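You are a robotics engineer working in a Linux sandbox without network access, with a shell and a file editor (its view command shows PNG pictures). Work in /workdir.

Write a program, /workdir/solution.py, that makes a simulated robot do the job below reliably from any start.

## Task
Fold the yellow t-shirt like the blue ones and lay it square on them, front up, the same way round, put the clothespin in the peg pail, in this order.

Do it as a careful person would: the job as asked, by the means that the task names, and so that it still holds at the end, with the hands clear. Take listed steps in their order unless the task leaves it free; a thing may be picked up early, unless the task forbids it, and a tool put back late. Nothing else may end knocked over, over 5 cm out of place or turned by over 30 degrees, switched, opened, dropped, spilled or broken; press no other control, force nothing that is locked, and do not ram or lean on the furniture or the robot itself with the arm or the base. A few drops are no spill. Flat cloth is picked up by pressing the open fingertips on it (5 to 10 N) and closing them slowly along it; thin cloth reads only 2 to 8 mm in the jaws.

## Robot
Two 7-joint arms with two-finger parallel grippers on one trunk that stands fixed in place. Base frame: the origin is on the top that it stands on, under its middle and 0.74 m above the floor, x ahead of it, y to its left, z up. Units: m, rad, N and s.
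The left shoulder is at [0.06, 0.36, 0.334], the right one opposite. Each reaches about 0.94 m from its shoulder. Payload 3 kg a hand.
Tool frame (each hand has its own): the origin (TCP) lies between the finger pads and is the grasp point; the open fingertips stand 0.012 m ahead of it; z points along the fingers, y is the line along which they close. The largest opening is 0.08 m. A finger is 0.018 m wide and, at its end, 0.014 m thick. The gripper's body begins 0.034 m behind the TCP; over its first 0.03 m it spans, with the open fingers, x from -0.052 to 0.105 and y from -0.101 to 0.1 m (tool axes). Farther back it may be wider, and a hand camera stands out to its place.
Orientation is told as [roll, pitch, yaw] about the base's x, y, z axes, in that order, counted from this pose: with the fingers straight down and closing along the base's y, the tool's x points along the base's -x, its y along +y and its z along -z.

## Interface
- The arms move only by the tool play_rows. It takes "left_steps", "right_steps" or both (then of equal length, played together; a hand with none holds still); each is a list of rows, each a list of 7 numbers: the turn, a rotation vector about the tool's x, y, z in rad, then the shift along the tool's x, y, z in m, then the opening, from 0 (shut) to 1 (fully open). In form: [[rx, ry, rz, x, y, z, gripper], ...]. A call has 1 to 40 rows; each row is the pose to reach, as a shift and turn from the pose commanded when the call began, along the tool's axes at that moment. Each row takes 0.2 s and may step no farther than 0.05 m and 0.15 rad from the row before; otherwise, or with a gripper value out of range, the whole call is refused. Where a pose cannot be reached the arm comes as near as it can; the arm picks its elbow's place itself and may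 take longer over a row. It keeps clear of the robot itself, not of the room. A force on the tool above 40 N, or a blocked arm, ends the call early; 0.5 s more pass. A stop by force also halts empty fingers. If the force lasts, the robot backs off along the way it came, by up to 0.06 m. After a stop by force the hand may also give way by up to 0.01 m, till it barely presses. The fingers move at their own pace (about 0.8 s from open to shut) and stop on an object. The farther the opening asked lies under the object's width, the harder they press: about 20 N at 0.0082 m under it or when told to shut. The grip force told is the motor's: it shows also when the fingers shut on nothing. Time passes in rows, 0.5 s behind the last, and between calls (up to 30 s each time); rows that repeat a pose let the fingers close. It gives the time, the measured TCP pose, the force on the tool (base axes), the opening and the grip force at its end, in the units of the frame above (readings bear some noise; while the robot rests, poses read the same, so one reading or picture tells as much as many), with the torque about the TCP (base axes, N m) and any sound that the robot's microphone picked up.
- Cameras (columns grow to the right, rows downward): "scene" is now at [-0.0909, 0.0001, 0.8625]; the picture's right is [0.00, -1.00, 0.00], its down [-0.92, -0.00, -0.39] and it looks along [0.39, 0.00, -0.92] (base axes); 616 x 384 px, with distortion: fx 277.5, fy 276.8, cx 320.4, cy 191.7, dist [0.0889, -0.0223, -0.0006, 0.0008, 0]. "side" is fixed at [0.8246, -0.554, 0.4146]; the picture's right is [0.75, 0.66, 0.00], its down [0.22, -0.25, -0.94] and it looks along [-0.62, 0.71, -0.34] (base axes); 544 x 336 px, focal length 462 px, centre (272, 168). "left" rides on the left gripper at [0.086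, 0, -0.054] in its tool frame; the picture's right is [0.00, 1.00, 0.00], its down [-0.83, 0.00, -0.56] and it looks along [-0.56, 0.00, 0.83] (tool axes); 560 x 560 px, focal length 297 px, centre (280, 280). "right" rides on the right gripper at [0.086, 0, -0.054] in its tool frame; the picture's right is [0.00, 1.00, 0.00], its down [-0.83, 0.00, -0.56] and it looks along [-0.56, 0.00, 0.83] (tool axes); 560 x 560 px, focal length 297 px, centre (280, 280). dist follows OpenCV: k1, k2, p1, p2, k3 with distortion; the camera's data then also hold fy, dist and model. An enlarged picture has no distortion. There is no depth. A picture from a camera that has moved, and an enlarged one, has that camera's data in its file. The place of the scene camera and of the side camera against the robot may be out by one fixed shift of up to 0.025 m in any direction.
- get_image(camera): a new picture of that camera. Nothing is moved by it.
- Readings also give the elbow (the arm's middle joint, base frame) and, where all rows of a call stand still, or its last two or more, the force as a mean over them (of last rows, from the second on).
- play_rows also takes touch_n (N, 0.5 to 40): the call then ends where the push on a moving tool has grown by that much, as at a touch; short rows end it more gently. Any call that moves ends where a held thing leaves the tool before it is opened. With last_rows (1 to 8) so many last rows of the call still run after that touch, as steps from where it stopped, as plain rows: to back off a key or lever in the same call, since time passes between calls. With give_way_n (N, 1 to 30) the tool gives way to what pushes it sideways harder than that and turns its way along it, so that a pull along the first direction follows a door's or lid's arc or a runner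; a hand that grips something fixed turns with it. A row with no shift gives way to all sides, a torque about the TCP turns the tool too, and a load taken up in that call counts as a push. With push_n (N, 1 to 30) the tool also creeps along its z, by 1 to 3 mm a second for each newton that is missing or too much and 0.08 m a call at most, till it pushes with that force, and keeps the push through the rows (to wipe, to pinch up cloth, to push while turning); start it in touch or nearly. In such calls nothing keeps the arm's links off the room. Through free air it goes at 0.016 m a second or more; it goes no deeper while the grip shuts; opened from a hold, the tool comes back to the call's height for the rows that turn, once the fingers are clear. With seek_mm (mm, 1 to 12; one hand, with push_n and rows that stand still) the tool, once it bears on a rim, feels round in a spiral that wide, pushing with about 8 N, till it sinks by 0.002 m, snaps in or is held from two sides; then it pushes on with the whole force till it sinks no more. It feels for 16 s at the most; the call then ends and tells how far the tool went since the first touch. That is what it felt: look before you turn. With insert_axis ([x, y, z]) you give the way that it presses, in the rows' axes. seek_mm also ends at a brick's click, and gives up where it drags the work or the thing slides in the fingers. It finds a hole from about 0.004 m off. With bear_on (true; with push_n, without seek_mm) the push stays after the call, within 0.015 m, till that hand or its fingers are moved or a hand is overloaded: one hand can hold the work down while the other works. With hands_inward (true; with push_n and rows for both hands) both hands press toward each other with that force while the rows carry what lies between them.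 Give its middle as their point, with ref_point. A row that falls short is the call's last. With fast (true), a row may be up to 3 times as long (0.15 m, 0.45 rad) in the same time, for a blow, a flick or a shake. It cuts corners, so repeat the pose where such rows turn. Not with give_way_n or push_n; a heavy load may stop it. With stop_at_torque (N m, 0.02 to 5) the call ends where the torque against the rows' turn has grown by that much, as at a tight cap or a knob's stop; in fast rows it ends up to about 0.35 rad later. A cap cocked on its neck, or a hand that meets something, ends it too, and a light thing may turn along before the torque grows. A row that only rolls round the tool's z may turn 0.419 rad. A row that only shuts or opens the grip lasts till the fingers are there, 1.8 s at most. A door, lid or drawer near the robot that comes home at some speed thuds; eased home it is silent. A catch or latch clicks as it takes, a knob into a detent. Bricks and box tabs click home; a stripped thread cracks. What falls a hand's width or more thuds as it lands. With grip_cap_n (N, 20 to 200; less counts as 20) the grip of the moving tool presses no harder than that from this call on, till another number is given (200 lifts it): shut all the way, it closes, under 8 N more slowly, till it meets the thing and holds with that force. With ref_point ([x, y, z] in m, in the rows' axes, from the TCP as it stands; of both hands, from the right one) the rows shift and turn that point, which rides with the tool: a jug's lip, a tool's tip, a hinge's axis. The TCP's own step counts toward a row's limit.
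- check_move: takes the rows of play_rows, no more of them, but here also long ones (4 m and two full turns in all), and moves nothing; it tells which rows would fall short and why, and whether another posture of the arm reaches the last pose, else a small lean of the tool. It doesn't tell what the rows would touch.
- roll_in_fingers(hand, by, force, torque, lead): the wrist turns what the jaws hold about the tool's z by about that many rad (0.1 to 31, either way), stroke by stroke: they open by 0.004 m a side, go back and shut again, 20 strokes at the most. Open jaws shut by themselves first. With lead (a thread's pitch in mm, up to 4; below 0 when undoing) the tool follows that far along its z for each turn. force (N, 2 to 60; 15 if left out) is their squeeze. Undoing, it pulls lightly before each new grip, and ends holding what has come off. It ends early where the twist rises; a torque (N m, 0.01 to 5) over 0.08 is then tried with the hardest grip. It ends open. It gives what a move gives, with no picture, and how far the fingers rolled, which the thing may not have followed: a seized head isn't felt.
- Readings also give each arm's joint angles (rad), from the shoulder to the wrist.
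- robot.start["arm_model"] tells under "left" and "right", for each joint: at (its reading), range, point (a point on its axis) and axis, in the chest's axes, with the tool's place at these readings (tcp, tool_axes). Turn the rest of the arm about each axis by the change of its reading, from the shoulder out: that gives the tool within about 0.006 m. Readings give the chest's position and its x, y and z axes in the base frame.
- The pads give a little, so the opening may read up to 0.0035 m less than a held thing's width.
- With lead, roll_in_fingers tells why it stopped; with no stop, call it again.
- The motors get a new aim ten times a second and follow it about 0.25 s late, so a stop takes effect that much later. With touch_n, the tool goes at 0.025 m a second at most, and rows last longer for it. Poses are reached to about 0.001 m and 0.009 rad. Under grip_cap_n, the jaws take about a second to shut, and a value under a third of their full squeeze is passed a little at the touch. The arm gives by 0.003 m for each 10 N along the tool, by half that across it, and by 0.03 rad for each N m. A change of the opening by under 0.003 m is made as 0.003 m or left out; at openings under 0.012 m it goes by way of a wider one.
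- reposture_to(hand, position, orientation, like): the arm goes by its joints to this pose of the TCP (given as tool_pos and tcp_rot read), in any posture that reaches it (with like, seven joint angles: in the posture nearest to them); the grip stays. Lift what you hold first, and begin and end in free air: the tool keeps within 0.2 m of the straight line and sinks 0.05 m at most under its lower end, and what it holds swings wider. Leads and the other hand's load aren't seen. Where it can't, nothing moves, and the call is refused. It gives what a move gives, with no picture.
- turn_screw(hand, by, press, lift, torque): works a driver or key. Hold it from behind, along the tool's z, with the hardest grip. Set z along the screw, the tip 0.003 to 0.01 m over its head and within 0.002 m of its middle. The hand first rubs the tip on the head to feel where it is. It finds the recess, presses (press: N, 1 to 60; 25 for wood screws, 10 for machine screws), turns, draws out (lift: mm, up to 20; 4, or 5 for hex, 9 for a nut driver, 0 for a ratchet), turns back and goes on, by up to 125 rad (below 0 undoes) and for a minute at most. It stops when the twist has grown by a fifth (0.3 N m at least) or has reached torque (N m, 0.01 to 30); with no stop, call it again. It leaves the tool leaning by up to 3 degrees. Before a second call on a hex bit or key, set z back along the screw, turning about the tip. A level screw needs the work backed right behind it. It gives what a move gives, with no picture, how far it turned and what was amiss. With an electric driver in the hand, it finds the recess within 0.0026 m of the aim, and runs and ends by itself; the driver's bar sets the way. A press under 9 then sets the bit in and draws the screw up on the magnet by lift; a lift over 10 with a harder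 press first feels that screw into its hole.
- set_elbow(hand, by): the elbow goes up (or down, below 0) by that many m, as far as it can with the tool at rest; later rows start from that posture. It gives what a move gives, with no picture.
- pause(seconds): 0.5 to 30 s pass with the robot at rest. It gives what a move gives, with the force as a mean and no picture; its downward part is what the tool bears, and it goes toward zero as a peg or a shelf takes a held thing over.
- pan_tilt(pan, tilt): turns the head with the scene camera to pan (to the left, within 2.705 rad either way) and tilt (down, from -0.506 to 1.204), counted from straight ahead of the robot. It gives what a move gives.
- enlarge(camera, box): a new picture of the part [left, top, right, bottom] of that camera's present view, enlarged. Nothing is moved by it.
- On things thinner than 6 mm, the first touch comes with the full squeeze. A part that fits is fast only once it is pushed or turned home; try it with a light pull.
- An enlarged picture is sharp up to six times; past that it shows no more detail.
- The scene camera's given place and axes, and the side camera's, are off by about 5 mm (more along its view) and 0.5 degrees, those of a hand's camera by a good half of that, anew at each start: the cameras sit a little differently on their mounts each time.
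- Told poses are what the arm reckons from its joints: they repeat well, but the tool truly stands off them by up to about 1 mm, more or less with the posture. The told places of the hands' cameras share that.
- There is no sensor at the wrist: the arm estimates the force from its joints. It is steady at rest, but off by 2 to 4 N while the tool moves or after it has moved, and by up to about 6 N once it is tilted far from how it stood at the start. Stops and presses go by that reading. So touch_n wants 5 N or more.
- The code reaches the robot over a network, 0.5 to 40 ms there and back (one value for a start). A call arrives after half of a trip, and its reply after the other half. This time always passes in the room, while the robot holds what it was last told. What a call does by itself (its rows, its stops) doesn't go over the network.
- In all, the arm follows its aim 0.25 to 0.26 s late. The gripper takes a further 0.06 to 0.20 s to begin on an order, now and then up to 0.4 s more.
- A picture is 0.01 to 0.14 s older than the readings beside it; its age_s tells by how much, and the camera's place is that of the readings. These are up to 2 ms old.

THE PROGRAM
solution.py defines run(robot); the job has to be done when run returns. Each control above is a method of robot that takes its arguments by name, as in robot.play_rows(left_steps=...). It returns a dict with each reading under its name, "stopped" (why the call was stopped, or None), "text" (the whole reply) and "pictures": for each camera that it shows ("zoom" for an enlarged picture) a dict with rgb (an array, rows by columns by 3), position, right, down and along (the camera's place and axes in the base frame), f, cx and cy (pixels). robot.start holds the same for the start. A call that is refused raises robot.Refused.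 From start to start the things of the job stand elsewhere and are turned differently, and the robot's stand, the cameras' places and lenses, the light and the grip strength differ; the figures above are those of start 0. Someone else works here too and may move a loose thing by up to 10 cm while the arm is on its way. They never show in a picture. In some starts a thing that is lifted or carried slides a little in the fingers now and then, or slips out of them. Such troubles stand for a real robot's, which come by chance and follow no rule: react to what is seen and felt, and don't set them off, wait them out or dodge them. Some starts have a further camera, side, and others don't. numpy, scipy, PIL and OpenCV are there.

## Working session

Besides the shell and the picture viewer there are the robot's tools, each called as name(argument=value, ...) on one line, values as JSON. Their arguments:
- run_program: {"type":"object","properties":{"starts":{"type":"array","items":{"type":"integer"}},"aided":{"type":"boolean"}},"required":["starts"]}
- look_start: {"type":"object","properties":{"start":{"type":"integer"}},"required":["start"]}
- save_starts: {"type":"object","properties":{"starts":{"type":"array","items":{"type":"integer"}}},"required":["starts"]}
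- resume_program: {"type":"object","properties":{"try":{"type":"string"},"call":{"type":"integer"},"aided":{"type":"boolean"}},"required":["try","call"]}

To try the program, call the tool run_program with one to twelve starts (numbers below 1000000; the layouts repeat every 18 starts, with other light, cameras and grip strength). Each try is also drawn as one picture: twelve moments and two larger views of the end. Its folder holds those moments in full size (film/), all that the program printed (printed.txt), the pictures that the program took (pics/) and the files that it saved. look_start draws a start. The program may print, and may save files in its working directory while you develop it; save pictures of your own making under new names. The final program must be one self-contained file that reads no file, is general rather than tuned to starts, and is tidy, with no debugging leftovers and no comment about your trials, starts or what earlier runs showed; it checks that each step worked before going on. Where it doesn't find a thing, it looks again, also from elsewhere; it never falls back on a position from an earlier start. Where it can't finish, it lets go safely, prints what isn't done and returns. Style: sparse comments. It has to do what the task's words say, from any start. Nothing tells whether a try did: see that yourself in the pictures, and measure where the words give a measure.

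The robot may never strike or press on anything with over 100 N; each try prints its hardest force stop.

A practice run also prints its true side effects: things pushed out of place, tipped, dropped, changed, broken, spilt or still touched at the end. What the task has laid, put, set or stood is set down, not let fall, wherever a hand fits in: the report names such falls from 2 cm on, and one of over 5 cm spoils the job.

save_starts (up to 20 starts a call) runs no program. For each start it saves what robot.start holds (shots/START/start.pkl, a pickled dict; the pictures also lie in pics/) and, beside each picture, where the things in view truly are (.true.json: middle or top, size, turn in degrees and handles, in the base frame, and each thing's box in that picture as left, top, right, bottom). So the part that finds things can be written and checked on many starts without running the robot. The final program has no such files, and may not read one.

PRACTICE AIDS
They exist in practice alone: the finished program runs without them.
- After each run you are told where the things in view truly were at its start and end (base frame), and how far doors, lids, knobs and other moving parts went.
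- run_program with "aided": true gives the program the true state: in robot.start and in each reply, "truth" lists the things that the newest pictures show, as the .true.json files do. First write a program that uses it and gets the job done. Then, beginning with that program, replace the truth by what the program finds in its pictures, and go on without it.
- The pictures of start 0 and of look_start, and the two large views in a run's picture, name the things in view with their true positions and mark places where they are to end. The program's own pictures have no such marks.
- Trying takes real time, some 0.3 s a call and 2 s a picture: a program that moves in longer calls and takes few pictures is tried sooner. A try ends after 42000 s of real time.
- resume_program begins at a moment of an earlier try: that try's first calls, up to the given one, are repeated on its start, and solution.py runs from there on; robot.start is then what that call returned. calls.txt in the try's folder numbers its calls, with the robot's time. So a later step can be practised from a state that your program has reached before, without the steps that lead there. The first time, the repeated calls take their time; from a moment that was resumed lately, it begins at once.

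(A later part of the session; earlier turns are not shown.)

```bash
cd /workdir/dev; cat src/c_plan.py src/d_arms.py src/d_room.py
```

```text
# Choosing where to fold

def arm_gap(hand, own, other):
    """How far, seen from above, the other hand stays from this arm."""
    foot = SHOULDER[hand][:2]
    along = own - foot
    share = np.clip(np.sum((other - foot) * along, -1) / np.sum(along * along, -1), 0, 1)
    return np.linalg.norm(foot + share[..., None] * along - other, axis=-1)


def pair_margins(left, right, tall=None, nearest=0.28, farthest=0.8):
    """The room left, in metres, with the hands at these places; tall is given where they are down at the table."""
    apart = np.linalg.norm(left - right, axis=-1, keepdims=True)
    axis = (left - right) / apart
    across = axis[..., ::-1] * [-1, 1]
    lean = 0.055 * (apart < 0.2) * axis
    margins = []
    for hand, own, other, out in (("left", left, right, 1), ("right", right, left, -1)):
        radius = np.linalg.norm(own + out * lean - SHOULDER[hand][:2], axis=-1)
        margins += [radius - nearest, farthest - radius, arm_gap(hand, own + out * lean, other - out * lean) - 0.19]
        if tall is not None:
            margins += [lookup(tall, own + part) - 0.03 for part in (0.075 * across, -0.075 * across, 0.08 * out * axis)]
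    return margins


def choose_place(shirt, free, tall, low):
    """Where the turned-over shirt is to lie so that both hands can make every fold.

    Gives its frame, the side that is lifted, and the order in which shoulder and hem go to the left and right hand.
    """
    room, spots = clearance(~free), GRID[::5, ::5][free[::5, ::5]]
    end, best = shirt.length, (np.inf,)
    outline = [(u, w) for u in np.linspace(0, end, 5) for w in (-HALF, shirt.half)]
    outline += [(0, 0), (end / 2, 0), (end, 0), (0.09, shirt.span), (0.18, shirt.span - 0.05), (0.04, shirt.span - 0.06)]
    for order in (1, -1):
        for side in (1, -1):
            first = [shirt.frame.at(u, side * HALF)[:2] for u in (0.025, end - 0.02)][::order]
            opening = min(pair_margins(*first, tall, nearest=0.2))
            for angle in -order * np.radians(np.arange(60, 171, 5)):
                axes = Frame((0, 0), angle).axes * [[1], [side]]

                def at(u, w):
                    return spots + np.array([u, w]) @ axes

                def ends(near, far):
                    return [at(*near), at(*far)][::order]

                margins = [np.full(len(spots), opening)] + [lookup(room, at(u, w)) for u, w in outline]
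                margins += pair_margins(*ends((0.025, shirt.span + 0.01), (end - 0.02, shirt.half + 0.035)), nearest=0.25)
                margins += pair_margins(*ends((0.025, -HALF - 0.01), (end - 0.02, -HALF - 0.01)), tall)
                margins += pair_margins(*ends((0.1, shirt.span - 0.03), (end - 0.02, shirt.half - 0.02)), tall)
                margins += pair_margins(at(0.85 * end, -side * (HALF - 0.02)), at(0.85 * end, side * (HALF - 0.02)), nearest=0.3)
                for u in (0.02, end):
                    margins += pair_margins(at(u, -side * (HALF - 0.02)), at(u, side * (HALF - 0.02)), tall, farthest=0.765)
                    margins += [lookup(low, at(u, w * (HALF + 0.065))) - 0.02 for w in (1, -1)]
                risk = np.exp(-np.clip(margins, -0.2, 0.2) / 0.012).sum(0)
                index = np.argmin(risk)
                if risk[index] < best[0]:
                    best = (risk[index], Frame(spots[index], angle), side, order, np.array(margins)[:, index])
    note("plan", risk=best[0], at=best[1].origin, angle=np.degrees(best[1].angle), side=best[2], order=best[3], least=best[4].min(), which=np.argsort(best[4])[:4])
    return best[1:4]



# Moving. A pose is [x, y, z, roll, pitch, yaw, opening]; a pitch above 0 leans the wrist away from the hand's camera.

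def axes_of(pose):
    return Rotation.from_euler("xyz", pose[..., 3:6]).as_matrix() * [-1.0, 1.0, -1.0]


def from_foot(hand, point):
    return point[:2] - SHOULDER[hand][:2]


def pose_at(hand, point, yaw, pitch=0.0, opening=0.0, roll=0.0):
    """The yaw is counted so that the way to it stays within the last joint's range."""
    middle = heading(from_foot(hand, point)) + (-0.8 if hand == "left" else 0.8)
    return np.array([*point, roll, pitch, wrap(yaw, middle), opening])


def overreach(hand, pose, least=0.236):
    """How far the wrist joint lies beyond the arm's reach, or (below 0) too close to the shoulder."""
    along = axes_of(pose)[..., 2]
    offset = pose[..., :3] - 0.207 * along - SHOULDER[hand]
    length = np.hypot(np.sum(offset * along, -1), np.linalg.norm(np.cross(offset, along), axis=-1) - 0.088)
    return length - np.clip(length, least, 0.705)


def leaned(hand, pose, pitches=(-0.3, 0.6), rolls=(0.0, 0.0)):
    """The pose, leaned as little as the arm's reach demands."""
    tries = np.tile(pose, (1 + 11 * 31, 1))
    tries[1:, 3:5] = list(itertools.product(np.linspace(*rolls, 11), np.linspace(*pitches, 31)))
    return tries[np.argmin(50 * np.abs(overreach(hand, tries)) + np.sum((tries - pose) ** 2, 1))]


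def pair(left, right, axis=None, pitch=(0.0, 0.0), opening=0.0):
    """Poses for both hands that close across the axis from the right to the left one, cameras outward."""
    axis = heading(left - right) if axis is None else axis
    return np.array([pose_at("left", left, axis + np.pi, pitch[0], opening),
                     pose_at("right", right, axis, pitch[1], opening)])


def shifted(poses, by, opening=None):
    poses = np.array(poses)
    poses[..., :3] += by
    if opening is not None:
        poses[..., 6] = opening
    return poses


def within_reach(poses, near=0.31, hands=HANDS, least=0.236):
    """The poses shifted alike until none is close to its arm's foot, folded up or at full stretch."""
    for _ in range(8):
        for index, hand in enumerate(hands):
            offset, beyond = from_foot(hand, poses[index]), overreach(hand, poses[index], least)
            push = -beyond if beyond > 0 else max(near - np.linalg.norm(offset), -beyond)
            poses = shifted(poses, np.append(push * unit(heading(offset)), 0))
    return poses


def swing(start, goal):
    """The way between two pairs of poses on which the hands circle each other and keep off the arms' feet."""
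    lines = [poses[0, :2] - poses[1, :2] for poses in (start, goal)]
    angles, lengths = [wrap(heading(line), np.pi / 2) for line in lines], np.linalg.norm(lines, axis=1)
    radii = [[np.linalg.norm(from_foot(hand, pose)) for hand, pose in zip(HANDS, poses)] for poses in (start, goal)]
    count, way = 2 + int(max(abs(angles[1] - angles[0]) / 0.25, np.abs(goal - start)[:, :2].max() / 0.08)), []
    for share in np.linspace(0, 1, count + 1)[1:-1]:
        poses = start + share * (goal - start)
        arm = np.interp(share, (0, 1), lengths) / 2 * unit(np.interp(share, (0, 1), angles))
        poses[:, :2] = poses[:, :2].mean(0) + [arm, -arm]
        near = np.interp(share, (0, 0.3, 0.7, 1), (min(*radii[0], 0.33), 0.33, 0.33, min(*radii[1], 0.33)))
        way.append(within_reach(poses, near))
    return way + [goal]


class Arms:
    """A way is a list of points to go through, each of them a pose for every hand named."""

    def __init__(self, robot):
        self.robot, self.state, self.errors = robot, robot.start, (Failed, robot.Refused)
        self.opening = {hand: min(JAWS, self.state[hand + "_opening"]) for hand in HANDS}

    def pose(self, hand):
        roll, pitch, yaw = self.state[hand + "_tcp_rot"]
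        return pose_at(hand, np.array(self.state[hand + "_tool_pos"]), yaw, pitch, self.opening[hand], roll)

    def poses(self, hands=HANDS):
        return np.array([self.pose(hand) for hand in hands])

    def holds(self, hand, thickness):
        return self.opening[hand] == 0 and self.state[hand + "_opening"] > thickness

    def holds_cloth(self):
        return all(self.holds(hand, ONE_LAYER) and np.linalg.norm(self.state[hand + "_contact_force"]) < 15 for hand in HANDS)

    def picture(self, camera):
        return self.robot.get_image(camera=camera)["pictures"][camera]

    def views(self, z):
        return [View(self.picture(hand), z) for hand in HANDS]

    def filled(self, way, hands, step=0.045, turn=0.12):
        dense = [self.poses(hands)]
        for goal in np.reshape(way, (len(way), len(hands), 7)):
            start = dense[-1]
            change = goal - start
            count = max(np.linalg.norm(change[:, :3], axis=1).max() / step, np.abs(change[:, 3:6]).sum(1).max() / turn)
            for share in np.linspace(0, 1, int(np.ceil(max(count - 0.05, 1))) + 1)[1:]:
                dense.append(np.column_stack([(start + share * change)[:, :6], goal[:, 6]]))
        return np.array(dense[1:])

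    def rows(self, dense, hands):
        steps = {}
        for hand, poses in zip(hands, dense.swapaxes(0, 1)):
            start = self.pose(hand)
            axes = axes_of(start)
            turns = Rotation.from_matrix(axes.T @ axes_of(poses)).as_rotvec()
            grips = np.clip(poses[:, 6] / JAWS, 0, 1)
            steps[hand + "_steps"] = np.column_stack([turns, (poses[:, :3] - start[:3]) @ axes, grips]).tolist()
        return steps

    def reaches(self, way, hands=HANDS):
        dense = self.filled(way, hands)
        dense = dense[np.linspace(0, len(dense) - 1, min(len(dense), 40)).round().astype(int)]
        try:
            text = self.robot.check_move(**self.rows(dense, hands))["text"]
        except self.robot.Refused as refusal:
            note("check refused", text=refusal)
            return False
        note("check", text=text[:170])
        return "fall short" not in text

    def go(self, way, hands=HANDS, step=0.045, slack=0.05, **options):
        dense, snags = self.filled(way, hands, step), 0
        while len(dense):
            self.state = self.robot.play_rows(**self.rows(dense[:40], hands), **options)
            self.opening.update(zip(hands, dense[:40][-1, :, 6]))
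            trace(self, hands, dense[:40])
            gaps = np.linalg.norm(dense[:40, :, :3] - self.poses(hands)[:, :3], axis=-1).max(1)
            if self.state["stopped"]:
                # Cloth under the fingertips can snag for an instant.
                snags += 1
                if snags > 2 or not self.holds_cloth():
                    raise Failed(f"a move was stopped: {self.state['stopped']}")
                dense = dense[np.argmin(gaps):]
            elif gaps[-1] > slack:
                raise Failed("a hand didn't get where it should")
            else:
                dense = dense[40:]
            if len(dense):
                dense = self.filled(dense, hands, step)

    def park(self, hand, bearing):
        """Takes the raised arm by its joints to a plain posture; tells whether it could."""
        try:
            self.state = self.robot.reposture_to(
                hand=hand, position=[*(SHOULDER[hand][:2] + 0.5 * unit(bearing)), 0.33], orientation=[0, 0, bearing],
                like=[-bearing if hand == "left" else bearing, -0.2, 0, 2.3, 0, 1.05, 0])
        except self.robot.Refused:
            return False
        trace(self, HANDS, None)
        return True

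    def home(self):
        for hand in HANDS:
            pose = self.pose(hand)
            if pose[2] < 0.2:
                with suppress(*self.errors):
                    self.go([within_reach([shifted(pose, (0.2 - pose[2]) * UP)], 0, [hand])], [hand])
        first = self.park("left", 0.0)
        second = self.park("right", 0.3)
        if second and not first:
            self.park("left", 0.0)

    def wound_up(self):
        return np.abs([self.state[hand + "_joint angles"] for hand in HANDS])[:, [0, 2, 4]].max() > 1.5

    def visit(self, goal):
        """Takes the empty hands to the poses, by way of home if an arm is wound up or wouldn't get there."""
        if self.wound_up() or not self.reaches(swing(self.poses(), goal)):
            note("home")
            self.home()
        self.go(swing(self.poses(), goal), slack=0.1)

    def sweep(self, bearings, turn=0.0):
        """Raises the open hands and brings them round their arms' feet; with a turn of pi their cameras look back."""
        start = shifted(self.poses(), 0, 0.036)
        start[:, 2] = np.maximum(start[:, 2], 0.38)
        way = [within_reach(start, 0)]
        for share in np.linspace(0.2, 1, 5):
            way.append([])
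            for hand, pose, bearing in zip(HANDS, way[0], bearings):
                goal = pose_at(hand, np.append(SHOULDER[hand][:2] + 0.48 * unit(bearing), 0.38), bearing + turn, opening=0.036)
                offset, between = from_foot(hand, pose), pose + share * (goal - pose)
                radius, angle = (now + share * (then - now) for now, then in ((np.linalg.norm(offset), 0.48), (heading(offset), bearing)))
                between[:2] = SHOULDER[hand][:2] + radius * unit(angle)
                way[-1].append(between)
        self.go(way, slack=0.1)

    def look(self, place, axis, z):
        """Both hands' views of a place, from either side of it."""
        frame = Frame(place, wrap(axis, np.pi / 2))
        self.visit(within_reach(pair(frame.at(0.16, 0, 0.35), frame.at(-0.16, 0, 0.35), opening=0.036)))
        return self.views(z)

    def pinch(self, force, drift):
        """Presses the open fingertips on the cloth and closes them, going on after a snag.

        A tilted hand sinks to keep its lower finger down. With a unit drift, the finger on that side stands still.
        """
        for options in ({"push_n": force}, {"push_n": force}, {}):
            steps = {}
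            for hand, pose in zip(HANDS, self.poses()):
                shift = pose[6] * (drift @ axes_of(pose) / 2 + abs(pose[3]) / 4 * UP)
                steps[hand + "_steps"] = [np.r_[0, 0, 0, shift * (1 - share), pose[6] / JAWS * share].tolist()
                                          for share in (1, 1, 1, 1, 0.7, 0.4, 0.1, 0)]
            self.state = self.robot.play_rows(**steps, **options)
            trace(self, HANDS, None)
            if not self.state["stopped"]:
                break
            self.opening = {hand: self.state[hand + "_opening"] * (self.state[hand + "_opening"] > 0.012) for hand in HANDS}
        self.opening = dict.fromkeys(HANDS, 0.0)

    def let_go(self, outward, stages):
        """Opens while drawing the fingers off over the cloth's edge, which smooths it; a stage is (outward, up, opening)."""
        way = [[leaned(hand, shifted(pose, np.append(ahead * outward, up), opening), pose[4] + [-0.1, 0.1], pose[3] + [-0.3, 0.3])
                for hand, pose in zip(HANDS, self.poses())] for ahead, up, opening in stages]
        way += [within_reach(shifted(way[-1], up * UP), 0, least=least) for up, least in ((0.02, 0.25), (0.07, 0.29))]
        self.go(way, step=0.03)


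# What stands where

# Points on the fingertips, on the nearly shut fingers, and on the gripper's body, camera and wrist, in tool axes.
TIPS = np.array([(x, y, 0.012) for x in (-0.009, 0.009) for y in (-0.04, 0, 0.04)])
FINGERS = np.array([(x, side * y, z) for x in (-0.009, 0.009) for side in (1, -1)
                    for y, z in ((0.028, 0.012), (0.029, 0), (0.03, -0.012), (0.036, -0.023), (0.042, -0.034))])
BODY = np.array([(x, y, z) for x in (-0.032, 0.032) for y in np.linspace(-0.1, 0.1, 11) for z in (-0.034, -0.1)]
                + [(x, y, -0.034) for x in (-0.052, 0.05, 0.07, 0.09, 0.105) for y in (-0.03, 0, 0.03)]
                + [(*0.06 * unit(angle), z) for angle in np.arange(8) * np.pi / 4 for z in (-0.15, -0.25)])
HAND = np.vstack([TIPS, BODY])


def lowest(pose, heights, shape):
    """The least height of the TCP at which the shape clears the map of heights."""
    offsets = shape @ axes_of(pose).T
    return np.max(lookup(heights, pose[:3] + offsets) - offsets[:, 2])


class Room:
    def __init__(self, arms):
        self.arms, self.scene_error = arms, np.zeros(3)
        self.table = self.pile = self.pail = self.open_spot = None

    def scene(self):
        camera = dict(self.arms.picture("scene"))
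        camera["position"] = camera["position"] - self.scene_error
        return camera

    def stations(self):
        """Moves the hands from one place to look from to the next."""
        for turn in (np.pi, 0):
            for bearings in ((0.0, 0.3), (0.7, 0.7), (-0.5, -0.4)):
                self.arms.sweep(bearings, turn)
                yield [self.scene()] + [self.arms.picture(hand) for hand in HANDS]

    def survey(self):
        """Gives the flat shirt, its mask and the free part of the table."""
        arms = self.arms
        arms.sweep((0.0, 0.3) if self.table is None else (0.4, 0.0))
        scene = self.scene()
        rough = Shirt(cloth_in([View(scene, 0.003)]))
        views = arms.look(rough.frame.at(0.2, 0), np.pi / 2, 0.003)
        mask = cloth_in(views)
        shirt = Shirt(mask)
        show("shirt", self, mask, views, shirt.frame)
        self.open_spot = shirt.frame.at(shirt.length / 2, 0)
        error = rough.frame.at(rough.length / 2, 0) - self.open_spot
        if np.linalg.norm(error) < 0.04:
            self.scene_error, scene["position"] = self.scene_error + error, scene["position"] - error
        plain = View(scene, 0)
        self.table = find_table(blob(ndimage.binary_closing(plain.table | mask, iterations=4), mask), shirt.frame.angle)
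        self.pile = find_pile([View(scene, PILE_TOP - 0.006)])
        self.pail = find_pail([scene] + [view.camera for view in views], self.on_table(0))
        note("room", table=self.table.origin, angle=np.degrees(self.table.angle), pail=self.pail, error=error)
        free = ndimage.binary_closing(np.any([view.table for view in views + [plain]], 0) | mask, iterations=2)
        return shirt, mask, free & blob(free, mask) & self.on_table(0) & (self.obstacles() > 0)

    def on_table(self, margin):
        ahead = self.table.local(GRID)[..., 0]
        return (ahead < margin) & (ahead > -TABLE_DEPTH - margin)

    def obstacles(self):
        """Each cell's distance from the robot's feet and the pail."""
        return FROM_ROBOT if self.pail is None else np.minimum(FROM_ROBOT, distance_from(self.pail) - PAIL_RADIUS - 0.01)

    def heights(self):
        """What a hand has to stay above: the wall behind the table, the pile with the shirt on it, and the pail."""
        heights = np.zeros(GRID.shape[:2])
        if self.table is not None:
            heights[self.table.local(GRID)[..., 0] < -TABLE_DEPTH - 0.025] = 0.3
        if self.pile is not None:
            heights[clearance(self.pile.mask) < 0.025] = PILE_TOP + 0.03
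        if self.pail is not None:
            heights[distance_from(self.pail) < PAIL_RADIUS + 0.012] = PAIL_TOP + 0.004
        return heights

    def withdraw(self):
        """Sets down whatever the hands hold, opens them and takes them back to where they began."""
        arms = self.arms
        poses, holding = arms.poses(), [arms.holds(hand, ONE_LAYER) for hand in HANDS]
        low = [lowest(pose, self.heights(), HAND) + 0.006 for pose in poses]
        poses[holding, 2] = np.minimum(poses[:, 2], low)[holding]
        if any(holding):
            with suppress(*arms.errors):
                arms.go([poses], touch_n=10)
        with suppress(*arms.errors):
            arms.go([shifted(arms.poses(), 0, 0.034)] * 2)
        arms.home()
```

```bash
cd /workdir/dev; cat src/e_fold.py
```

```text
# The shirt

STANCES = (0.07, 0.28), (0.074, 0.31), (0.078, 0.34), (0.082, 0.37)  # half the hands' distance, and their lean apart
LIFT_TILTS = -0.4, -0.3, -0.55, 0.0
COLLAR_LANDS = 0.05  # this far inside the hem; the opening fingers draw it out flush
PLEAT = 0.056  # of the folded shirt's end, gathered between the fingers
LAY_AHEAD = 0.007, 0.001, 0.045  # along, across and turn: what the shirt gives back as it settles
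OPEN_SINGLE = (0, 0, 0.016), (0.012, 0.003, 0.032), (0.027, 0.02, 0.032)
OPEN_COLLAR = (0, 0, 0.02), (0.012, 0.003, 0.02), (0.035, 0.008, 0.02), (0.04, 0.03, 0.02)
OPEN_BUNDLE = (0, 0, 0.022), (0.016, 0.003, 0.045), (0.038, 0.02, 0.045)


def smoothing(inward):
    """Stages that go back over the edge and spread the fingers there, which flattens what the pinch has left."""
    stages = (0.05, 0.05, 0.02), (0, 0.05, 0.012), (0, 0.0025, 0.012), (0.012, 0.0025, 0.04), (0.03, 0.0025, 0.078), (0.034, 0.03, 0.078)
    return tuple((ahead - inward, up, opening) for ahead, up, opening in stages)


def corner(points, direction):
    """Where the points reach farthest in the direction."""
    if not len(points):
        raise Failed("the cloth's corner is not where it should be")
    reach = points @ direction
    return points[reach > reach.max() - 0.003 * np.linalg.norm(direction)].mean(0)


def side_by_side(frame, u, w, z, lean, tilt=0.0, opening=0.0):
    """Both hands closing along u and leaning apart; a tilt above 0 lowers the finger that is ahead."""
    u, z = np.broadcast_to(u, 2), np.broadcast_to(z, 2)
    poses = pair(frame.at(u[0], w[0], z[0]), frame.at(u[1], w[1], z[1]), frame.angle + np.pi / 2, (-lean, -lean), opening)
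    poses[:, 3] = np.multiply(tilt, (-1, 1))
    return poses


class Folding:
    def __init__(self, arms, room):
        self.arms, self.room, self.misses, self.square = arms, room, 0, False
        self.doubted = np.zeros(GRID.shape[:2], bool)

    def first_reached(self, plans):
        """The first plan whose way, its first item, both arms can follow; failing that, one that they can begin."""
        tried = []
        for plan in plans:
            if self.arms.reaches(plan[0]):
                return plan
            tried.append(plan)
        return next((plan for plan in tried if self.arms.reaches(plan[0][:1])), tried[0])

    def approach(self, poses):
        self.arms.visit(within_reach(shifted(poses, 0.16 * UP), 0.3, least=0.29))

    def take(self, poses, mask, z, thickness=(ONE_LAYER, ONE_LAYER), drift=(0, 0)):
        """Comes down on the cloth, if it still lies as the mask has it, and pinches it with both hands."""
        arms = self.arms
        arms.go([within_reach(shifted(poses, height * UP), 0, least=least) for height, least in ((0.09, 0.28), (0.05, 0.26))])
        # Thick cloth strays more when seen at a slant; a second look that finds the same outline settles it.
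        if area(mask ^ self.doubted) > 0.1 * area(mask) and stray_area(mask, arms.views(z), "yellow") > 0.0002 + 0.06 * z:
            self.doubted = mask
            raise Failed("the shirt seems to have been moved")
        arms.go([shifted(poses, height * UP) for height in (0.025, 0.008, 0)], slack=0.01)
        arms.pinch(9 if self.misses else 7, np.append(drift, 0))
        snap(self, "pinched")
        if not all(arms.holds(hand, least) for hand, least in zip(HANDS, thickness)):
            self.misses += 1
            raise Failed("a hand didn't get hold of the shirt")
        self.misses = 0

    def ends(self, shoulder, hem, axis=None, pitch=(0.0, 0.0), opening=0.0):
        """Poses for the hand at the shoulder and the hand at the hem."""
        axis = None if axis is None else axis + (np.pi if self.order == 1 else 0)
        poses = pair(*[shoulder, hem][::self.order], axis, pitch[::self.order], opening)
        return np.array([leaned(hand, pose) for hand, pose in zip(HANDS, poses)])

    def look_along(self, w, z):
        return self.arms.look(self.strip.at(self.length / 2, w), self.strip.angle + (np.pi if self.order == 1 else 0), z)

    def turn_over(self):
        """Lifts the shirt by one fold line, so that this side falls to its back, and lays it front down."""
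        arms, room = self.arms, self.room
        shirt, mask, free = room.survey()
        strip, side, self.order = choose_place(shirt, free, room.obstacles(), clearance(room.pile.mask))
        self.strip, self.side, self.length = strip, side, shirt.length
        top = edge(shirt.points, 0, -1, side * HALF - 0.006, side * HALF + 0.006) + 0.02
        bottom = shirt.length - 0.02
        grasp = self.ends(shirt.frame.at(top, side * HALF, 0.019), shirt.frame.at(bottom, side * HALF, 0.019),
                          pitch=(0.15, 0.0), opening=0.036)
        grasp[:, 2] += 0.004 * np.abs(grasp[:, 4])
        self.approach(grasp)
        # Front and back aren't joined at the hem, so both have to be in the pinch.
        self.take(grasp, mask, 0.003, (ONE_LAYER, TWO_LAYERS if self.misses < 2 else ONE_LAYER)[::self.order])

        def over(near, far, z):
            slack = bottom - top - np.sqrt((bottom - top) ** 2 - (near - far) ** 2)
            return self.ends(strip.at(top, side * near, z), strip.at(bottom - slack, side * far, z), pitch=grasp[::self.order, 4])

        held, inward = arms.poses(), np.append(-side * 0.02 * shirt.frame.axes[1], 0)
        lifted = [within_reach(shifted(held, inward + up * UP), near) for up, near in ((0.08, 0.25), (0.22, 0.3), (0.365, 0.31))]
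        arms.go(lifted, step=0.04)
        arms.go(swing(arms.poses(), over(shirt.span + 0.015, shirt.half + 0.04, 0.375)), step=0.04)
        arms.go([over(shirt.span - 0.03, shirt.half + 0.04, 0.325), over(shirt.half + 0.025, shirt.half + 0.025, 0.28),
                 over(shirt.half - 0.025, shirt.half - 0.025, 0.24)], step=0.025)
        arms.go([over(0.02 - HALF, 0.02 - HALF, 0.045), over(-HALF - 0.005, -HALF - 0.005, 0.023)], step=0.03)
        arms.let_go(-side * strip.axes[1], OPEN_SINGLE)

    def fold_side(self):
        """Folds the other side and its sleeve over onto the back."""
        arms, side, length = self.arms, self.side, self.length
        views = self.look_along(side * 0.04, 0.003)
        mask, strip = cloth_in(views), self.strip
        show("turned", self, mask, views, strip)
        if not 0.095 < area(mask) < 0.14 or min(area(view.red & mask) for view in views) > 0.001:
            raise Failed("the shirt doesn't lie front down with one side folded in")
        for _ in range(2):
            line = border(strip.local(GRID[mask]), 1, -side, 0.05, length - 0.03)
            strip = strip.moved(length / 2, np.median(line[:, 1]) + side * HALF, slope(line, 1)).moved(-length / 2, 0)
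        self.strip = strip
        inner = strip.local(GRID[inset(mask, 0.02)])
        sleeve = corner(inner[inner[:, 0] < 0.35 * length], np.array([0.15, side]))
        hem = corner(inner[inner[:, 0] > 0.85 * length], np.array([1, side]))
        note("side", sleeve=sleeve, hem=hem, area=area(mask))
        grasp = self.ends(strip.at(*sleeve, 0.019), strip.at(*hem, 0.019), strip.angle, opening=0.034)
        self.approach(grasp)
        self.take(grasp, mask, 0.003)

        def at(point, turn):
            radius = side * point[1] - HALF
            reach = radius * np.cos(turn) + 0.012 * turn / np.pi
            return strip.at(point[0], side * (HALF + reach), 0.017 + 0.7 * radius * np.sin(turn) + 0.008 * turn / np.pi)

        turns = np.linspace(0, np.pi, 9)[1:]
        arms.go([self.ends(at(sleeve, turn), at(hem, turn), strip.angle, grasp[::self.order, 4]) for turn in turns], step=0.03)
        arms.let_go(-side * strip.axes[1], OPEN_SINGLE)

    def fold_half(self):
        """Folds the collar's half onto the hem's."""
        arms = self.arms
        views = self.look_along(0, 0.005)
        mask, frame = cloth_in(views), self.strip.moved(self.length / 2, 0, np.pi)
        for _ in range(2):
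            sides = [border(frame.local(GRID[mask]), 1, sign, -0.18, 0.18) for sign in (1, -1)]
            frame = frame.moved(0, np.mean([np.median(side[:, 1]) for side in sides]), np.mean([slope(side, 1) for side in sides]))
        show("strip", self, mask, views, frame)
        points = frame.local(GRID[mask])
        if not 0.75 < area(mask) / (2 * HALF * self.length) < 1.2:
            raise Failed("the shirt's sides aren't folded in")
        ends = points[:, 0].max(), points[:, 0].min()
        upper, lower = (np.mean([edge(points, 1, sign, low, low + 0.04) for sign in (1, -1)]) for low in (ends[0] - 0.07, ends[1] + 0.02))
        deeper = 0.005 * min(self.misses, 2)

        def plan(spread, lean):
            w = np.array([spread, -spread])
            start = np.array([edge(points, 0, 1, one - 0.01, one + 0.01) for one in upper + w]) - 0.024 - deeper
            goal = np.array([edge(points, 0, -1, one - 0.01, one + 0.01) for one in lower + w]) + COLLAR_LANDS + deeper
            note("half", upper=upper, lower=lower, start=start, goal=goal, area=area(mask))
            way = [side_by_side(frame, start, upper + w, 0.022, lean, 0.1, 0.032 + deeper)]
            for turn in np.linspace(0, np.pi, 11)[1:]:
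                share = (1 - np.cos(turn)) / 2
                z = 0.018 + 0.3 * (start - goal).mean() * np.sin(turn) + 0.012 * share
                way.append(side_by_side(frame, start + share * (goal - start), upper + share * (lower - upper) + w, z, lean, 0.1 * (1 - share)))
            return way[:4] + [within_reach(poses, 0) for poses in way[4:-1]] + way[-1:],

        self.approach(plan(*STANCES[1])[0][0])
        way, = self.first_reached(plan(*stance) for stance in STANCES)
        self.take(way[0], mask, 0.005)
        arms.go(way[1:], step=0.035)
        snap(self, "half over")
        arms.let_go(-frame.axes[0], OPEN_COLLAR + smoothing(0.02))
        self.bundle = frame.moved(ends[1] + self.length / 4, 0)

    def laying(self, bundle, hang, spread, lean, skew=0.0, nearer=0.0, short=0.0):
        """The way from above the pile's far end to its collar end; the last three spare the right arm some reach."""
        pile = self.room.pile.frame.moved(*LAY_AHEAD)
        pile = Frame(pile.origin - nearer * unit(heading(from_foot("right", pile.origin))), pile.angle)
        w = np.array([spread, -spread])
        drop = hang * np.cos(skew) + (bundle.width / 2 + w) * np.sin(skew)
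        way = []
        for out, up in ((1, 1.25), (1, 1), (0.79, 0.87), (0.42, 0.55), (0.1, 0.22), (0, 0)):
            u = bundle.length / 2 - hang + short * (1 - out) + out * drop * np.cos(skew)
            poses = side_by_side(pile, u, w - out * drop * np.sin(skew), PILE_TOP + 0.014 + np.maximum(up * drop, 0.014), lean)
            poses[:, 5] -= out * skew
            way.append([leaned(hand, pose, (-0.85, -lean), (-0.5, 0.5)) for hand, pose in zip(HANDS, poses)])
        return np.array(way)

    def find_bundle(self):
        views = self.arms.look(self.bundle.origin, self.bundle.angle + np.pi / 2, 0.01)
        bundle, pile = Box(cloth_in(views), self.bundle.angle), self.room.pile
        self.bundle = bundle.frame
        show("bundle", self, bundle.mask, views, bundle.frame)
        snap(self, "folded")
        note("bundle", length=bundle.length, width=bundle.width, red=max(area(view.red & bundle.mask) for view in views) * 1e4)
        if abs(bundle.length - pile.length) > 0.05 or abs(bundle.width - pile.width) > 0.04:
            raise Failed("the folded shirt isn't of the blue ones' size")
        return bundle

    def check_layers(self, frame, outer, spread, lean):
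        """Looks under the peeled-up end, and puts it back if the lower layers still lie there."""
        arms, local, hems = self.arms, frame.local(GRID), []
        for view, sign in zip(arms.views(0.004), (1, -1)):
            zone = view.seen & (np.abs(local[..., 0] - outer - 0.025) < 0.045) & (np.abs(sign * local[..., 1] - 0.07) < 0.012)
            note("peel", seen=area(zone) * 1e4, cloth=area(zone & view.yellow) * 1e4, table=area(zone & view.table) * 1e4)
            if area(zone & view.yellow) > 0.0005:
                hems.append(np.percentile(local[zone & view.yellow, 0], 3))
        snap(self, "peel")
        if hems:
            back = max(np.mean(hems), outer) + COLLAR_LANDS
            arms.go([side_by_side(frame, back + ahead, (spread, -spread), z, lean) for ahead, z in ((0.015, 0.065), (0, 0.03))], step=0.03)
            arms.let_go(-frame.axes[0], OPEN_COLLAR)
            raise Failed("the lower layers stayed behind")

    def lift_bundle(self, bundle):
        """Pinches all layers of the open end and carries the shirt over the pile; gives how it hangs and is held."""
        arms, frame = self.arms, bundle.frame
        outer = np.mean([edge(bundle.points, 0, -1, w - 0.008, w + 0.008) for w in (-0.07, 0.07)]) - 0.003
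        hang = bundle.length / 2 - outer - PLEAT + 0.015
        stages = (0.055, 0.07, 0.7), (0.1, 0.11, 1), (PLEAT + 0.6 * hang, 0.015 + hang, 1), (PLEAT + 0.75 * hang, 0.29, 0.7)

        def plan(stance, tilt):
            spread, lean = stance
            way = [side_by_side(frame, outer + PLEAT / 2, (spread, -spread), 0.028, lean, -0.12, PLEAT)]
            way += [within_reach(side_by_side(frame, outer + ahead, (spread, -spread), z, lean, share * tilt), 0) for ahead, z, share in stages]
            note("plan3", stance=stance, tilt=tilt)
            return way + swing(way[-1], within_reach(self.laying(bundle, hang, *stance)[0])), stance

        self.approach(plan(STANCES[0], 0)[0][0])
        way, stance = self.first_reached(plan(*one) for one in itertools.product(STANCES, LIFT_TILTS))
        self.take(way[0], bundle.mask, 0.01, drift=frame.axes[0])
        way, = self.first_reached([plan(stance, tilt)[0][1:]] for tilt in LIFT_TILTS)
        arms.go(way[:2], step=0.03)
        self.check_layers(frame, outer, *stance)
        arms.go(way[2:4], step=0.035)
        arms.go(way[4:], step=0.04)
        return hang, *stance

    def lay_on_pile(self):
        """Lays the folded shirt on the pile, the fold first."""
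        arms, room = self.arms, self.room
        room.pile = find_pile(arms.look(room.pile.frame.origin, room.pile.frame.angle + np.pi / 2, PILE_TOP - 0.004))
        arms.home()
        bundle = self.find_bundle()
        held = self.lift_bundle(bundle)
        snap(self, "above pile")
        views = arms.views(PILE_TOP - 0.004)
        if stray_area(room.pile.mask, views, "blue") > 0.00035:
            room.pile = find_pile(views)
        tries = sorted(itertools.product((0, 0.1, 0.2, 0.3), (0, 0.004, 0.008, 0.012), (0, 0.008, 0.016)), key=lambda one: one @ np.array([1, 22, 15]))
        ways = [self.laying(bundle, *held, *one) for one in tries]
        beyond = np.array([overreach("right", way[1:, 1]).max() for way in ways])
        note("lay", first=tries[np.flatnonzero(beyond < beyond.min() + 0.003)[0]], beyond=beyond.min())
        ways = [way for way, far in zip(ways, beyond) if far < beyond.min() + 0.003][:3]
        way, = self.first_reached([[within_reach(way[0], 0), *way[1:]]] for way in ways)
        arms.go(way, step=0.025)
        snap(self, "on pile")
        arms.let_go(-room.pile.frame.axes[0], OPEN_BUNDLE + smoothing(0.03))
        snap(self, "after")
        truth(self, "after")

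    def check_pile(self):
        """Notes whether the shirt lies front up with its corners over the pile's."""
        pile = self.room.pile
        views = self.arms.look(pile.frame.origin, pile.frame.angle + np.pi / 2, PILE_TOP + 0.012)
        laid = Box(cloth_in(views), pile.frame.angle)
        off = np.abs((laid.corners - pile.corners) @ pile.frame.axes.T).max()
        self.square = off < 0.025 and max(area(view.red & laid.mask) for view in views) > 0.001
        show("laid", self, laid.mask, views, pile.frame)
        snap(self, "done")
        note("laid", length=laid.length, width=laid.width, off=pile.frame.local(laid.frame.origin), turn=np.degrees(laid.frame.angle - pile.frame.angle), pile=np.array([pile.length, pile.width]), corner=off, square=self.square)
```

```bash
cd /workdir/dev; cat src/f_pin.py src/y_debug.py src/z_run.py variants.py
```

```text
# The clothespin

PIN_PITCHES = -0.35, -0.18, 0, 0.3, 0.6, 0.75


def comfort(hand, *points):
    """How well the worst of the points lies within this arm's range."""
    radii = np.array([np.linalg.norm(from_foot(hand, point)) for point in points])
    return np.minimum(radii - 0.2, 0.84 - radii).min()


def twist(hand, pose):
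    """How far the hand is turned from having its camera toward its own foot."""
    return (pose[5] - heading(from_foot(hand, pose))) * (1 if hand == "left" else -1)


def likely(hand, pose):
    """Whether the pose is near enough to the arm's range to be worth asking about."""
    return abs(overreach(hand, pose)) < 0.015 and twist(hand, pose) < 1.75


def from_robot(pose):
    """The distance of the gripper's body from the robot's feet."""
    return lookup(FROM_ROBOT, pose[:3] + BODY @ axes_of(pose).T).min()


def toward_open(point, distance):
    return np.append(distance * unit(heading(np.array([0.55, 0.0]) - point[:2])), 0)


def entry(hand, pose):
    """A pose high up on the open side of the given one."""
    return within_reach([shifted(pose, toward_open(pose, 0.18) + (0.22 - pose[2]) * UP)], 0.33, [hand])[0]


def grasp_pose(hand, pin, turn, pitch, along):
    """Jaws that stand askew open wider, and turn the pin in line as they close."""
    z = 0.0015 + 0.012 * np.cos(pitch) + 0.009 * abs(np.sin(pitch))
    return pose_at(hand, pin.at(along, 0, z), pin.angle + turn, pitch, 0.034 + 0.03 * abs(np.sin(turn)))


def grasp_way(hand, pin, *grip):
    """Entry, hover, near and grasp."""
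    grasp = grasp_pose(hand, pin, *grip)
    back = -axes_of(grasp)[:, 2]
    hover = within_reach([shifted(grasp, 0.06 * back)], 0, [hand])[0]
    return np.array([entry(hand, grasp), hover, shifted(grasp, 0.016 * back), grasp])


def shortlist(rated):
    return [choice for cost, choice in sorted(rated, key=lambda one: one[0])[:160]]


class Tidying:
    def __init__(self, arms, room):
        self.arms, self.room = arms, room
        self.barred, self.blocked, self.empty = None, {hand: [] for hand in HANDS}, np.zeros(GRID.shape[:2], bool)

    def pin_places(self):
        room = self.room
        return room.on_table(0.01) & (distance_from(room.pail) > PAIL_RADIUS - 0.015) & ~room.pile.mask

    def search(self):
        """Looks from one place after another till the pail and a convincing pin have shown; gives the likeliest pin."""
        room, seen, pin = self.room, [], None
        for cameras in room.stations():
            seen += cameras
            pail = find_pail(seen, room.on_table(0))
            if pail is not None:
                room.pail = pail
                doubt, pin = best_of((misfit + camera["position"][2] + 2 * lookup(self.empty, frame.origin), frame)
                                     for camera in seen for misfit, frame in find_pins(camera, self.pin_places()))
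                note("search", doubt=doubt, at=pin and pin.origin)
                if doubt < 1.7:
                    break
        if pail is None:
            raise Failed("the pail is nowhere to be seen")
        return pin

    def make_room(self, hand, far=0.0):
        """Parks the other arm straight ahead; the left one up to far to its side, but short of the wall."""
        if hand == "left":
            self.arms.park("right", 0.0)
        else:
            free = [bearing for bearing in np.linspace(0, far, 12)
                    if self.room.table.local(SHOULDER["left"][:2] + 0.5 * unit(bearing))[0] > 0.15 - TABLE_DEPTH]
            self.arms.park("left", max(free, default=0.0))

    def clear(self, hand, way, heights):
        dense = self.arms.filled(way, [hand], 0.02)[:, 0]
        return all(pose[2] >= lowest(pose, heights, HAND) for pose in dense) and self.arms.reaches(way, [hand])

    def choose_grasp(self, hand, pin):
        """The plainest turn, pitch and place along the pin that keeps the hand clear of everything."""
        heights, rated = self.room.heights(), []
        for turn, flip, pitch, along in itertools.product(np.linspace(-1, 1, 21), (0, np.pi), PIN_PITCHES, (-0.024, 0, 0.024)):
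            grasp = grasp_pose(hand, pin, turn + flip, pitch, along)
            if likely(hand, grasp) and from_robot(grasp) > -0.02 and grasp[2] >= lowest(grasp, heights, HAND):
                cost = abs(turn) + 0.3 * abs(pitch) + 10 * abs(along) + 0.12 * abs(twist(hand, grasp))
                cost += 40 * abs(overreach(hand, grasp)) + 4 * abs(overreach(hand, grasp, 0.33)) - 8 * min(from_robot(grasp), 0.07)
                cost += 2 * sum(np.abs(grasp - other)[3:6].max() < 0.6 for other in self.blocked[hand])
                rated.append((cost, (turn + flip, pitch, along)))
        for count, grip in enumerate(shortlist(rated)):
            if self.clear(hand, grasp_way(hand, pin, *grip), heights):
                note("grasp", hand=hand, grip=np.array(grip), count=count, of=len(rated))
                return grip
        return None

    def look_closer(self, hand, pin, way):
        """Goes to the way's hovering pose and gives the pin as seen from there."""
        arms = self.arms
        try:
            arms.go(way[:2], [hand])
        except Failed:
            self.blocked[hand].append(way[-1])
            raise
        _, seen = best_of((misfit + 10 * np.linalg.norm(frame.origin - pin.origin), frame)
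                          for misfit, frame in find_pins(arms.picture(hand), self.pin_places()))
        if seen is None:
            self.empty |= distance_from(pin.origin) < 0.03
            arms.go(way[:1], [hand])
            raise Failed("the clothespin is no longer where it was")
        note("pin", at=seen.origin, angle=np.degrees(seen.angle), shift=np.linalg.norm(seen.origin - pin.origin))
        return Frame(seen.origin, pin.angle + wrap(2 * (seen.angle - pin.angle)) / 2)

    def pick(self, hand, pin, grip):
        """Takes the pin; gives its two ends in tool axes, and the pitch at which it lies level."""
        arms = self.arms
        for _ in range(4):
            way = grasp_way(hand, pin, *grip)
            before, pin = pin, self.look_closer(hand, pin, way)
            near = np.linalg.norm(pin.origin - before.origin) < 0.025
            if near and self.clear(hand, grasp_way(hand, pin, *grip)[1:], self.room.heights()):
                break
            arms.go(way[:1], [hand])
            grip = self.choose_grasp(hand, pin)
            if grip is None:
                raise Failed("the clothespin is out of this hand's reach")
        else:
            raise Failed("the clothespin doesn't stay put")
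        way = grasp_way(hand, pin, *grip)
        grasp = way[-1]
        arms.go(way[1:3], [hand], step=0.03, slack=0.008)
        arms.go([grasp], [hand], step=0.005, slack=0.005, touch_n=15)
        arms.go([shifted(grasp, 0, opening) for opening in (0.02, 0)], [hand])
        snap(self, "pin grasped")
        arms.go(shifted(way[2::-1], 0, 0), [hand], step=0.03)
        if not arms.holds(hand, PIN_WIDTH):
            raise Failed("the fingers missed the clothespin")
        along = -grip[2] * np.sign(np.cos(grip[0])) + np.array([-0.5, 0.5]) * PIN_LENGTH
        return np.array([np.append(one * unit(grasp[5]), 0.005 - grasp[2]) for one in along]) @ axes_of(grasp), grip[1]

    def way_into_pail(self, hand, ends):
        """Entry, hover and the pose that brings the pin closest to the pail's bottom."""
        heights, rated = self.room.heights(), []
        # The pail narrows downward; the fingers keep farther from its wall than the pin has to.
        hollows = [np.clip((distance_from(self.room.pail) - radius) / 0.16, 0.012, PAIL_TOP + 0.004) for radius in (0.036, 0.044)]
        for yaw, pitch, roll, aside in itertools.product(np.arange(12) * np.pi / 6, (-0.2, 0, 0.2, 0.4, 0.6), (-0.2, 0, 0.2), (0, 0.012)):
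            pose = pose_at(hand, np.append(self.room.pail, 0), yaw, pitch, 0, roll)
            pin = ends @ axes_of(pose).T
            pose[:2] += toward_open(pose, aside)[:2] - 0.7 * pin[:, :2].mean(0)
            pose[2] = max(lowest(pose, heights, BODY) + 0.001, lowest(pose, hollows[0], FINGERS), lowest(pose, hollows[1], ends))
            hover = shifted(pose, (PAIL_TOP + 0.018 - pose[2] - min(pin[:, 2].min(), -0.012)) * UP)
            if likely(hand, pose) and likely(hand, hover) and pose[2] + pin[:, 2].mean() < 0.058:
                cost = pose[2] + pin[:, 2].mean() + 0.3 * aside + 0.002 * abs(twist(hand, pose)) - 0.1 * min(from_robot(pose), 0.12)
                rated.append((cost, np.array([entry(hand, pose), hover, pose])))
        for way in shortlist(rated):
            if self.arms.reaches(way, [hand]):
                note("release", fall=way[-1, 2] + (ends @ axes_of(way[-1]).T)[:, 2].mean(), pose=way[-1])
                return way
        self.barred = hand
        raise Failed("this hand doesn't reach the pail")

    def over_pail(self, hand, ends):
        """Brings the hand over the pail, wherever that stands now, and gives the way into it."""
        arms, room = self.arms, self.room
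        for _ in range(4):
            way = self.way_into_pail(hand, ends)
            arms.go(way[:2], [hand], step=0.035)
            pail = find_pail([arms.picture(hand)], distance_from(room.pail) < 0.14)
            snap(self, "over pail")
            if pail is not None and np.linalg.norm(pail - room.pail) < 0.025:
                nearby = shifted(way, np.append(pail - room.pail, 0))
                if arms.reaches(nearby[1:], [hand]):
                    room.pail = pail
                    return nearby
            arms.go(way[:1], [hand])
            if pail is None:
                pail = find_pail([room.scene()] + [arms.picture(one) for one in HANDS], room.on_table(0))
                if pail is None:
                    raise Failed("the pail is no longer where it was")
                if np.linalg.norm(pail - room.pail) < 0.008:
                    return way
            room.pail = pail
        raise Failed("the pail doesn't stay put")

    def check_pail(self, hand, way):
        self.arms.go(shifted(way[1:2], 0, 0.028), [hand], step=0.025)
        inside = pin_in_pail(self.arms.picture(hand), self.room.pail)
        self.arms.go(shifted(way[:1], 0, 0.028), [hand])
        if not inside:
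            raise Failed("the clothespin doesn't show in the pail")

    def deliver(self, hand, ends):
        arms = self.arms
        way = self.over_pail(hand, ends)
        arms.go([way[1]], [hand], step=0.02, slack=0.008)
        arms.go([way[2]], [hand], step=0.005, slack=0.008, touch_n=12)
        arms.go([shifted(way[2], 0, 0.028)] * 2, [hand])
        self.check_pail(hand, way)

    def set_down(self, hand, pitch):
        """Lays the pin on the open table, for another try."""
        arms, spot = self.arms, self.room.open_spot
        sideways = (pitch < 0) * (-1.5 if hand == "left" else 1.5)
        way = shifted(grasp_way(hand, Frame(spot, heading(from_foot(hand, spot))), sideways, pitch, 0), 0.002 * UP, 0)
        now = arms.pose(hand)
        arms.go([shifted(now, max(0.16 - now[2], 0) * UP), entry(hand, now), *way[:3]], [hand], slack=0.1)
        arms.go([way[3]], [hand], step=0.005, touch_n=10)
        arms.go(shifted(way[[3, 3, 2, 1]], 0, 0.03), [hand])

    def carry(self, hand, pin, grip):
        ends, pitch = self.pick(hand, pin, grip)
        try:
            if self.arms.wound_up():
                self.arms.home()
            self.make_room(hand)
            self.deliver(hand, ends)
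        except Failed:
            if self.arms.holds(hand, PIN_WIDTH):
                self.arms.home()
                self.make_room(hand)
                self.set_down(hand, pitch)
            raise

    def put_away(self):
        pin = self.search()
        if pin is None:
            hand = max(HANDS, key=lambda one: comfort(one, self.room.pail))
            self.arms.home()
            self.make_room(hand)
            return self.check_pail(hand, self.over_pail(hand, np.zeros((2, 3))))
        hands = sorted(HANDS, key=lambda one: (one == self.barred, -comfort(one, pin.origin, self.room.pail)))
        for far, hand in itertools.product((1.1, 0.0), hands):
            self.arms.home()
            self.make_room(hand, far)
            grip = self.choose_grasp(hand, pin)
            if grip is not None:
                return self.carry(hand, pin, grip)
        raise Failed("neither hand reaches the clothespin")

import time as _time, pickle as _pickle
_T0 = _time.time()
_N = [0]
def _fmt(v):
    if isinstance(v, (float, np.floating)): return "%.3f" % v
    if isinstance(v, np.ndarray) and v.dtype.kind == "f": return str(np.round(v, 3).tolist())
    return str(v)
def note(tag, **kw):
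    print("##", tag, " ".join(f"{k}={_fmt(v)}" for k, v in kw.items()), flush=True)
def trace(arms, hands, part):
    L = arms.state
    print(f"t={L['time']} wall={_time.time()-_T0:.0f} rows={0 if part is None else len(part)} stop={L['stopped']}")
    for i, h in enumerate(hands):
        err = "" if part is None else " err %.3f/%.2f" % (np.linalg.norm(arms.pose(h)[:3] - part[-1, i, :3]), np.abs(wrap(arms.pose(h)[3:6] - part[-1, i, 3:6])).max())
        print("   ", h[0], _fmt(arms.pose(h)[:6]), err, "F", np.round(L[h + "_contact_force"], 0).tolist(), "op", L[h + "_opening"], "q", np.round(L[h + "_joint angles"], 2).tolist(), "e", np.round(L[h + "_elbow"], 2).tolist())
    head = L["text"].split("\n")[0]
    if L["stopped"] or "short" in L["text"]: print("    TEXT", L["text"][:500].replace("\n", " | "))
def snap(job, tag):
    _N[0] += 1
    print("-- snap", _N[0], tag)
    tiles = []
    for cam in ("side", "left", "right"):
        try: im = job.arms.robot.get_image(camera=cam)["pictures"][cam]["rgb"]
        except Exception: continue
        tiles.append(cv2.resize(im, (im.shape[1] * 336 // im.shape[0], 336), interpolation=cv2.INTER_AREA))
    im = np.ascontiguousarray(np.hstack(tiles)[..., ::-1])
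    cv2.putText(im, f"{_N[0]} {tag}", (5, 20), 0, 0.7, (255, 255, 255), 2)
    cv2.imwrite(f"snap_{_N[0]:02d}_{tag.replace(' ', '_')}.png", im)
def show(tag, job, mask, views, frame):
    _N[0] += 1
    print("-- show", _N[0], tag, "frame", _fmt(frame.origin), "%.1f" % np.degrees(frame.angle))
    _pickle.dump([v.camera for v in views], open(f"cams_{_N[0]:02d}_{tag}.pkl", "wb"))
    c = GRID[mask].mean(0); f = Frame(c, frame.angle); R = 0.29 if area(mask) > 0.06 else 0.16
    s = np.linspace(-R, R, 560)
    P = f.origin + s[:, None, None] * f.axes[0] + s[None, :, None] * f.axes[1]
    z = {"pile": 0.04, "laid": 0.055, "bundle": 0.01}.get(tag, 0.004)
    tiles = []
    for v in views:
        im = cv2.remap(v.camera["rgb"], project(v.camera, np.dstack([P, np.full(P.shape[:2], z)])), None, cv2.INTER_LINEAR)[..., ::-1].copy()
        m = lookup(mask, P).astype(np.uint8)
        cv2.drawContours(im, cv2.findContours(m, cv2.RETR_EXTERNAL, cv2.CHAIN_APPROX_NONE)[0], -1, (255, 0, 255), 1)
        def px(p): return tuple(int(x) for x in ((f.local(p) + R) / (2 * R) * 559)[::-1])
        cv2.line(im, px(frame.at(-0.3, 0)), px(frame.at(0.5, 0)), (255, 255, 255), 1)
        if tag in ("laid", "pile", "bundle"):
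            cv2.polylines(im, [np.array([px(frame.at(a * 0.1145, b * 0.0945)) for a, b in [(1, 1), (1, -1), (-1, -1), (-1, 1)]])], True, (0, 0, 255))
        tiles.append(im)
    im = np.hstack(tiles)
    cv2.putText(im, f"{_N[0]} {tag}", (5, 20), 0, 0.7, (255, 255, 255), 2)
    cv2.imwrite(f"show_{_N[0]:02d}_{tag}.png", im)
def keep(tag, job, hand):
    _N[0] += 1
    _pickle.dump(dict(camera=job.arms.picture(hand), pail=job.room.pail), open(f"{tag}_{_N[0]:02d}.pkl", "wb"))
import sys
PIN_ONLY = False
def truth(job, tag):
    t = job.arms.robot.get_image(camera="scene").get("truth") or []
    for one in (t["things"] if isinstance(t, dict) else t):
        if "shirt" in one.get("name", ""): print("## truth", tag, {k: v for k, v in one.items() if k != "box"})
VAR = {}
def setup(robot):
    if type(robot).__name__ != "Mock": sys.stdout = open("log.txt", "w", 1)
    here = np.array(robot.start["pictures"]["scene"]["position"])
    VAR.update(VARIANTS[int(abs(here).sum() * 1e4 + 0.5) % len(VARIANTS)])
    globals().update(VAR)
    note("variant", var=VAR)


def attempt(step, room, tries):
    """Makes the step, clearing the hands after each failure; tells whether it worked."""
    for _ in range(tries):
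        try:
            step()
            return True
        except room.arms.errors as error:
            print(f"{step.__name__.replace('_', ' ')}: {error}")
            snap(room, "failed")
            room.withdraw()
    return False


def run(robot):
    setup(robot)
    arms = Arms(robot)
    room = Room(arms)
    folding, tidying = Folding(arms, room), Tidying(arms, room)
    if not all(attempt(step, room, 4) for step in (folding.turn_over, folding.fold_side, folding.fold_half)):
        return print("not done: folding the shirt, laying it on the pile, putting the clothespin in the pail")
    if not all(attempt(step, room, 4) for step in (folding.lay_on_pile, folding.check_pile)):
        return print("not done: laying the shirt on the pile, putting the clothespin in the pail")
    print("done: the shirt lies square on the pile" if folding.square else "not done: the shirt is on the pile, but not square on it")
    print("done: the clothespin is in the pail" if attempt(tidying.put_away, room, 6) else "not done: putting the clothespin in the pail")
VARIANTS = [dict(COLLAR_LANDS=0.05, PLEAT=0.056), dict(COLLAR_LANDS=0.043, PLEAT=0.06)]
```

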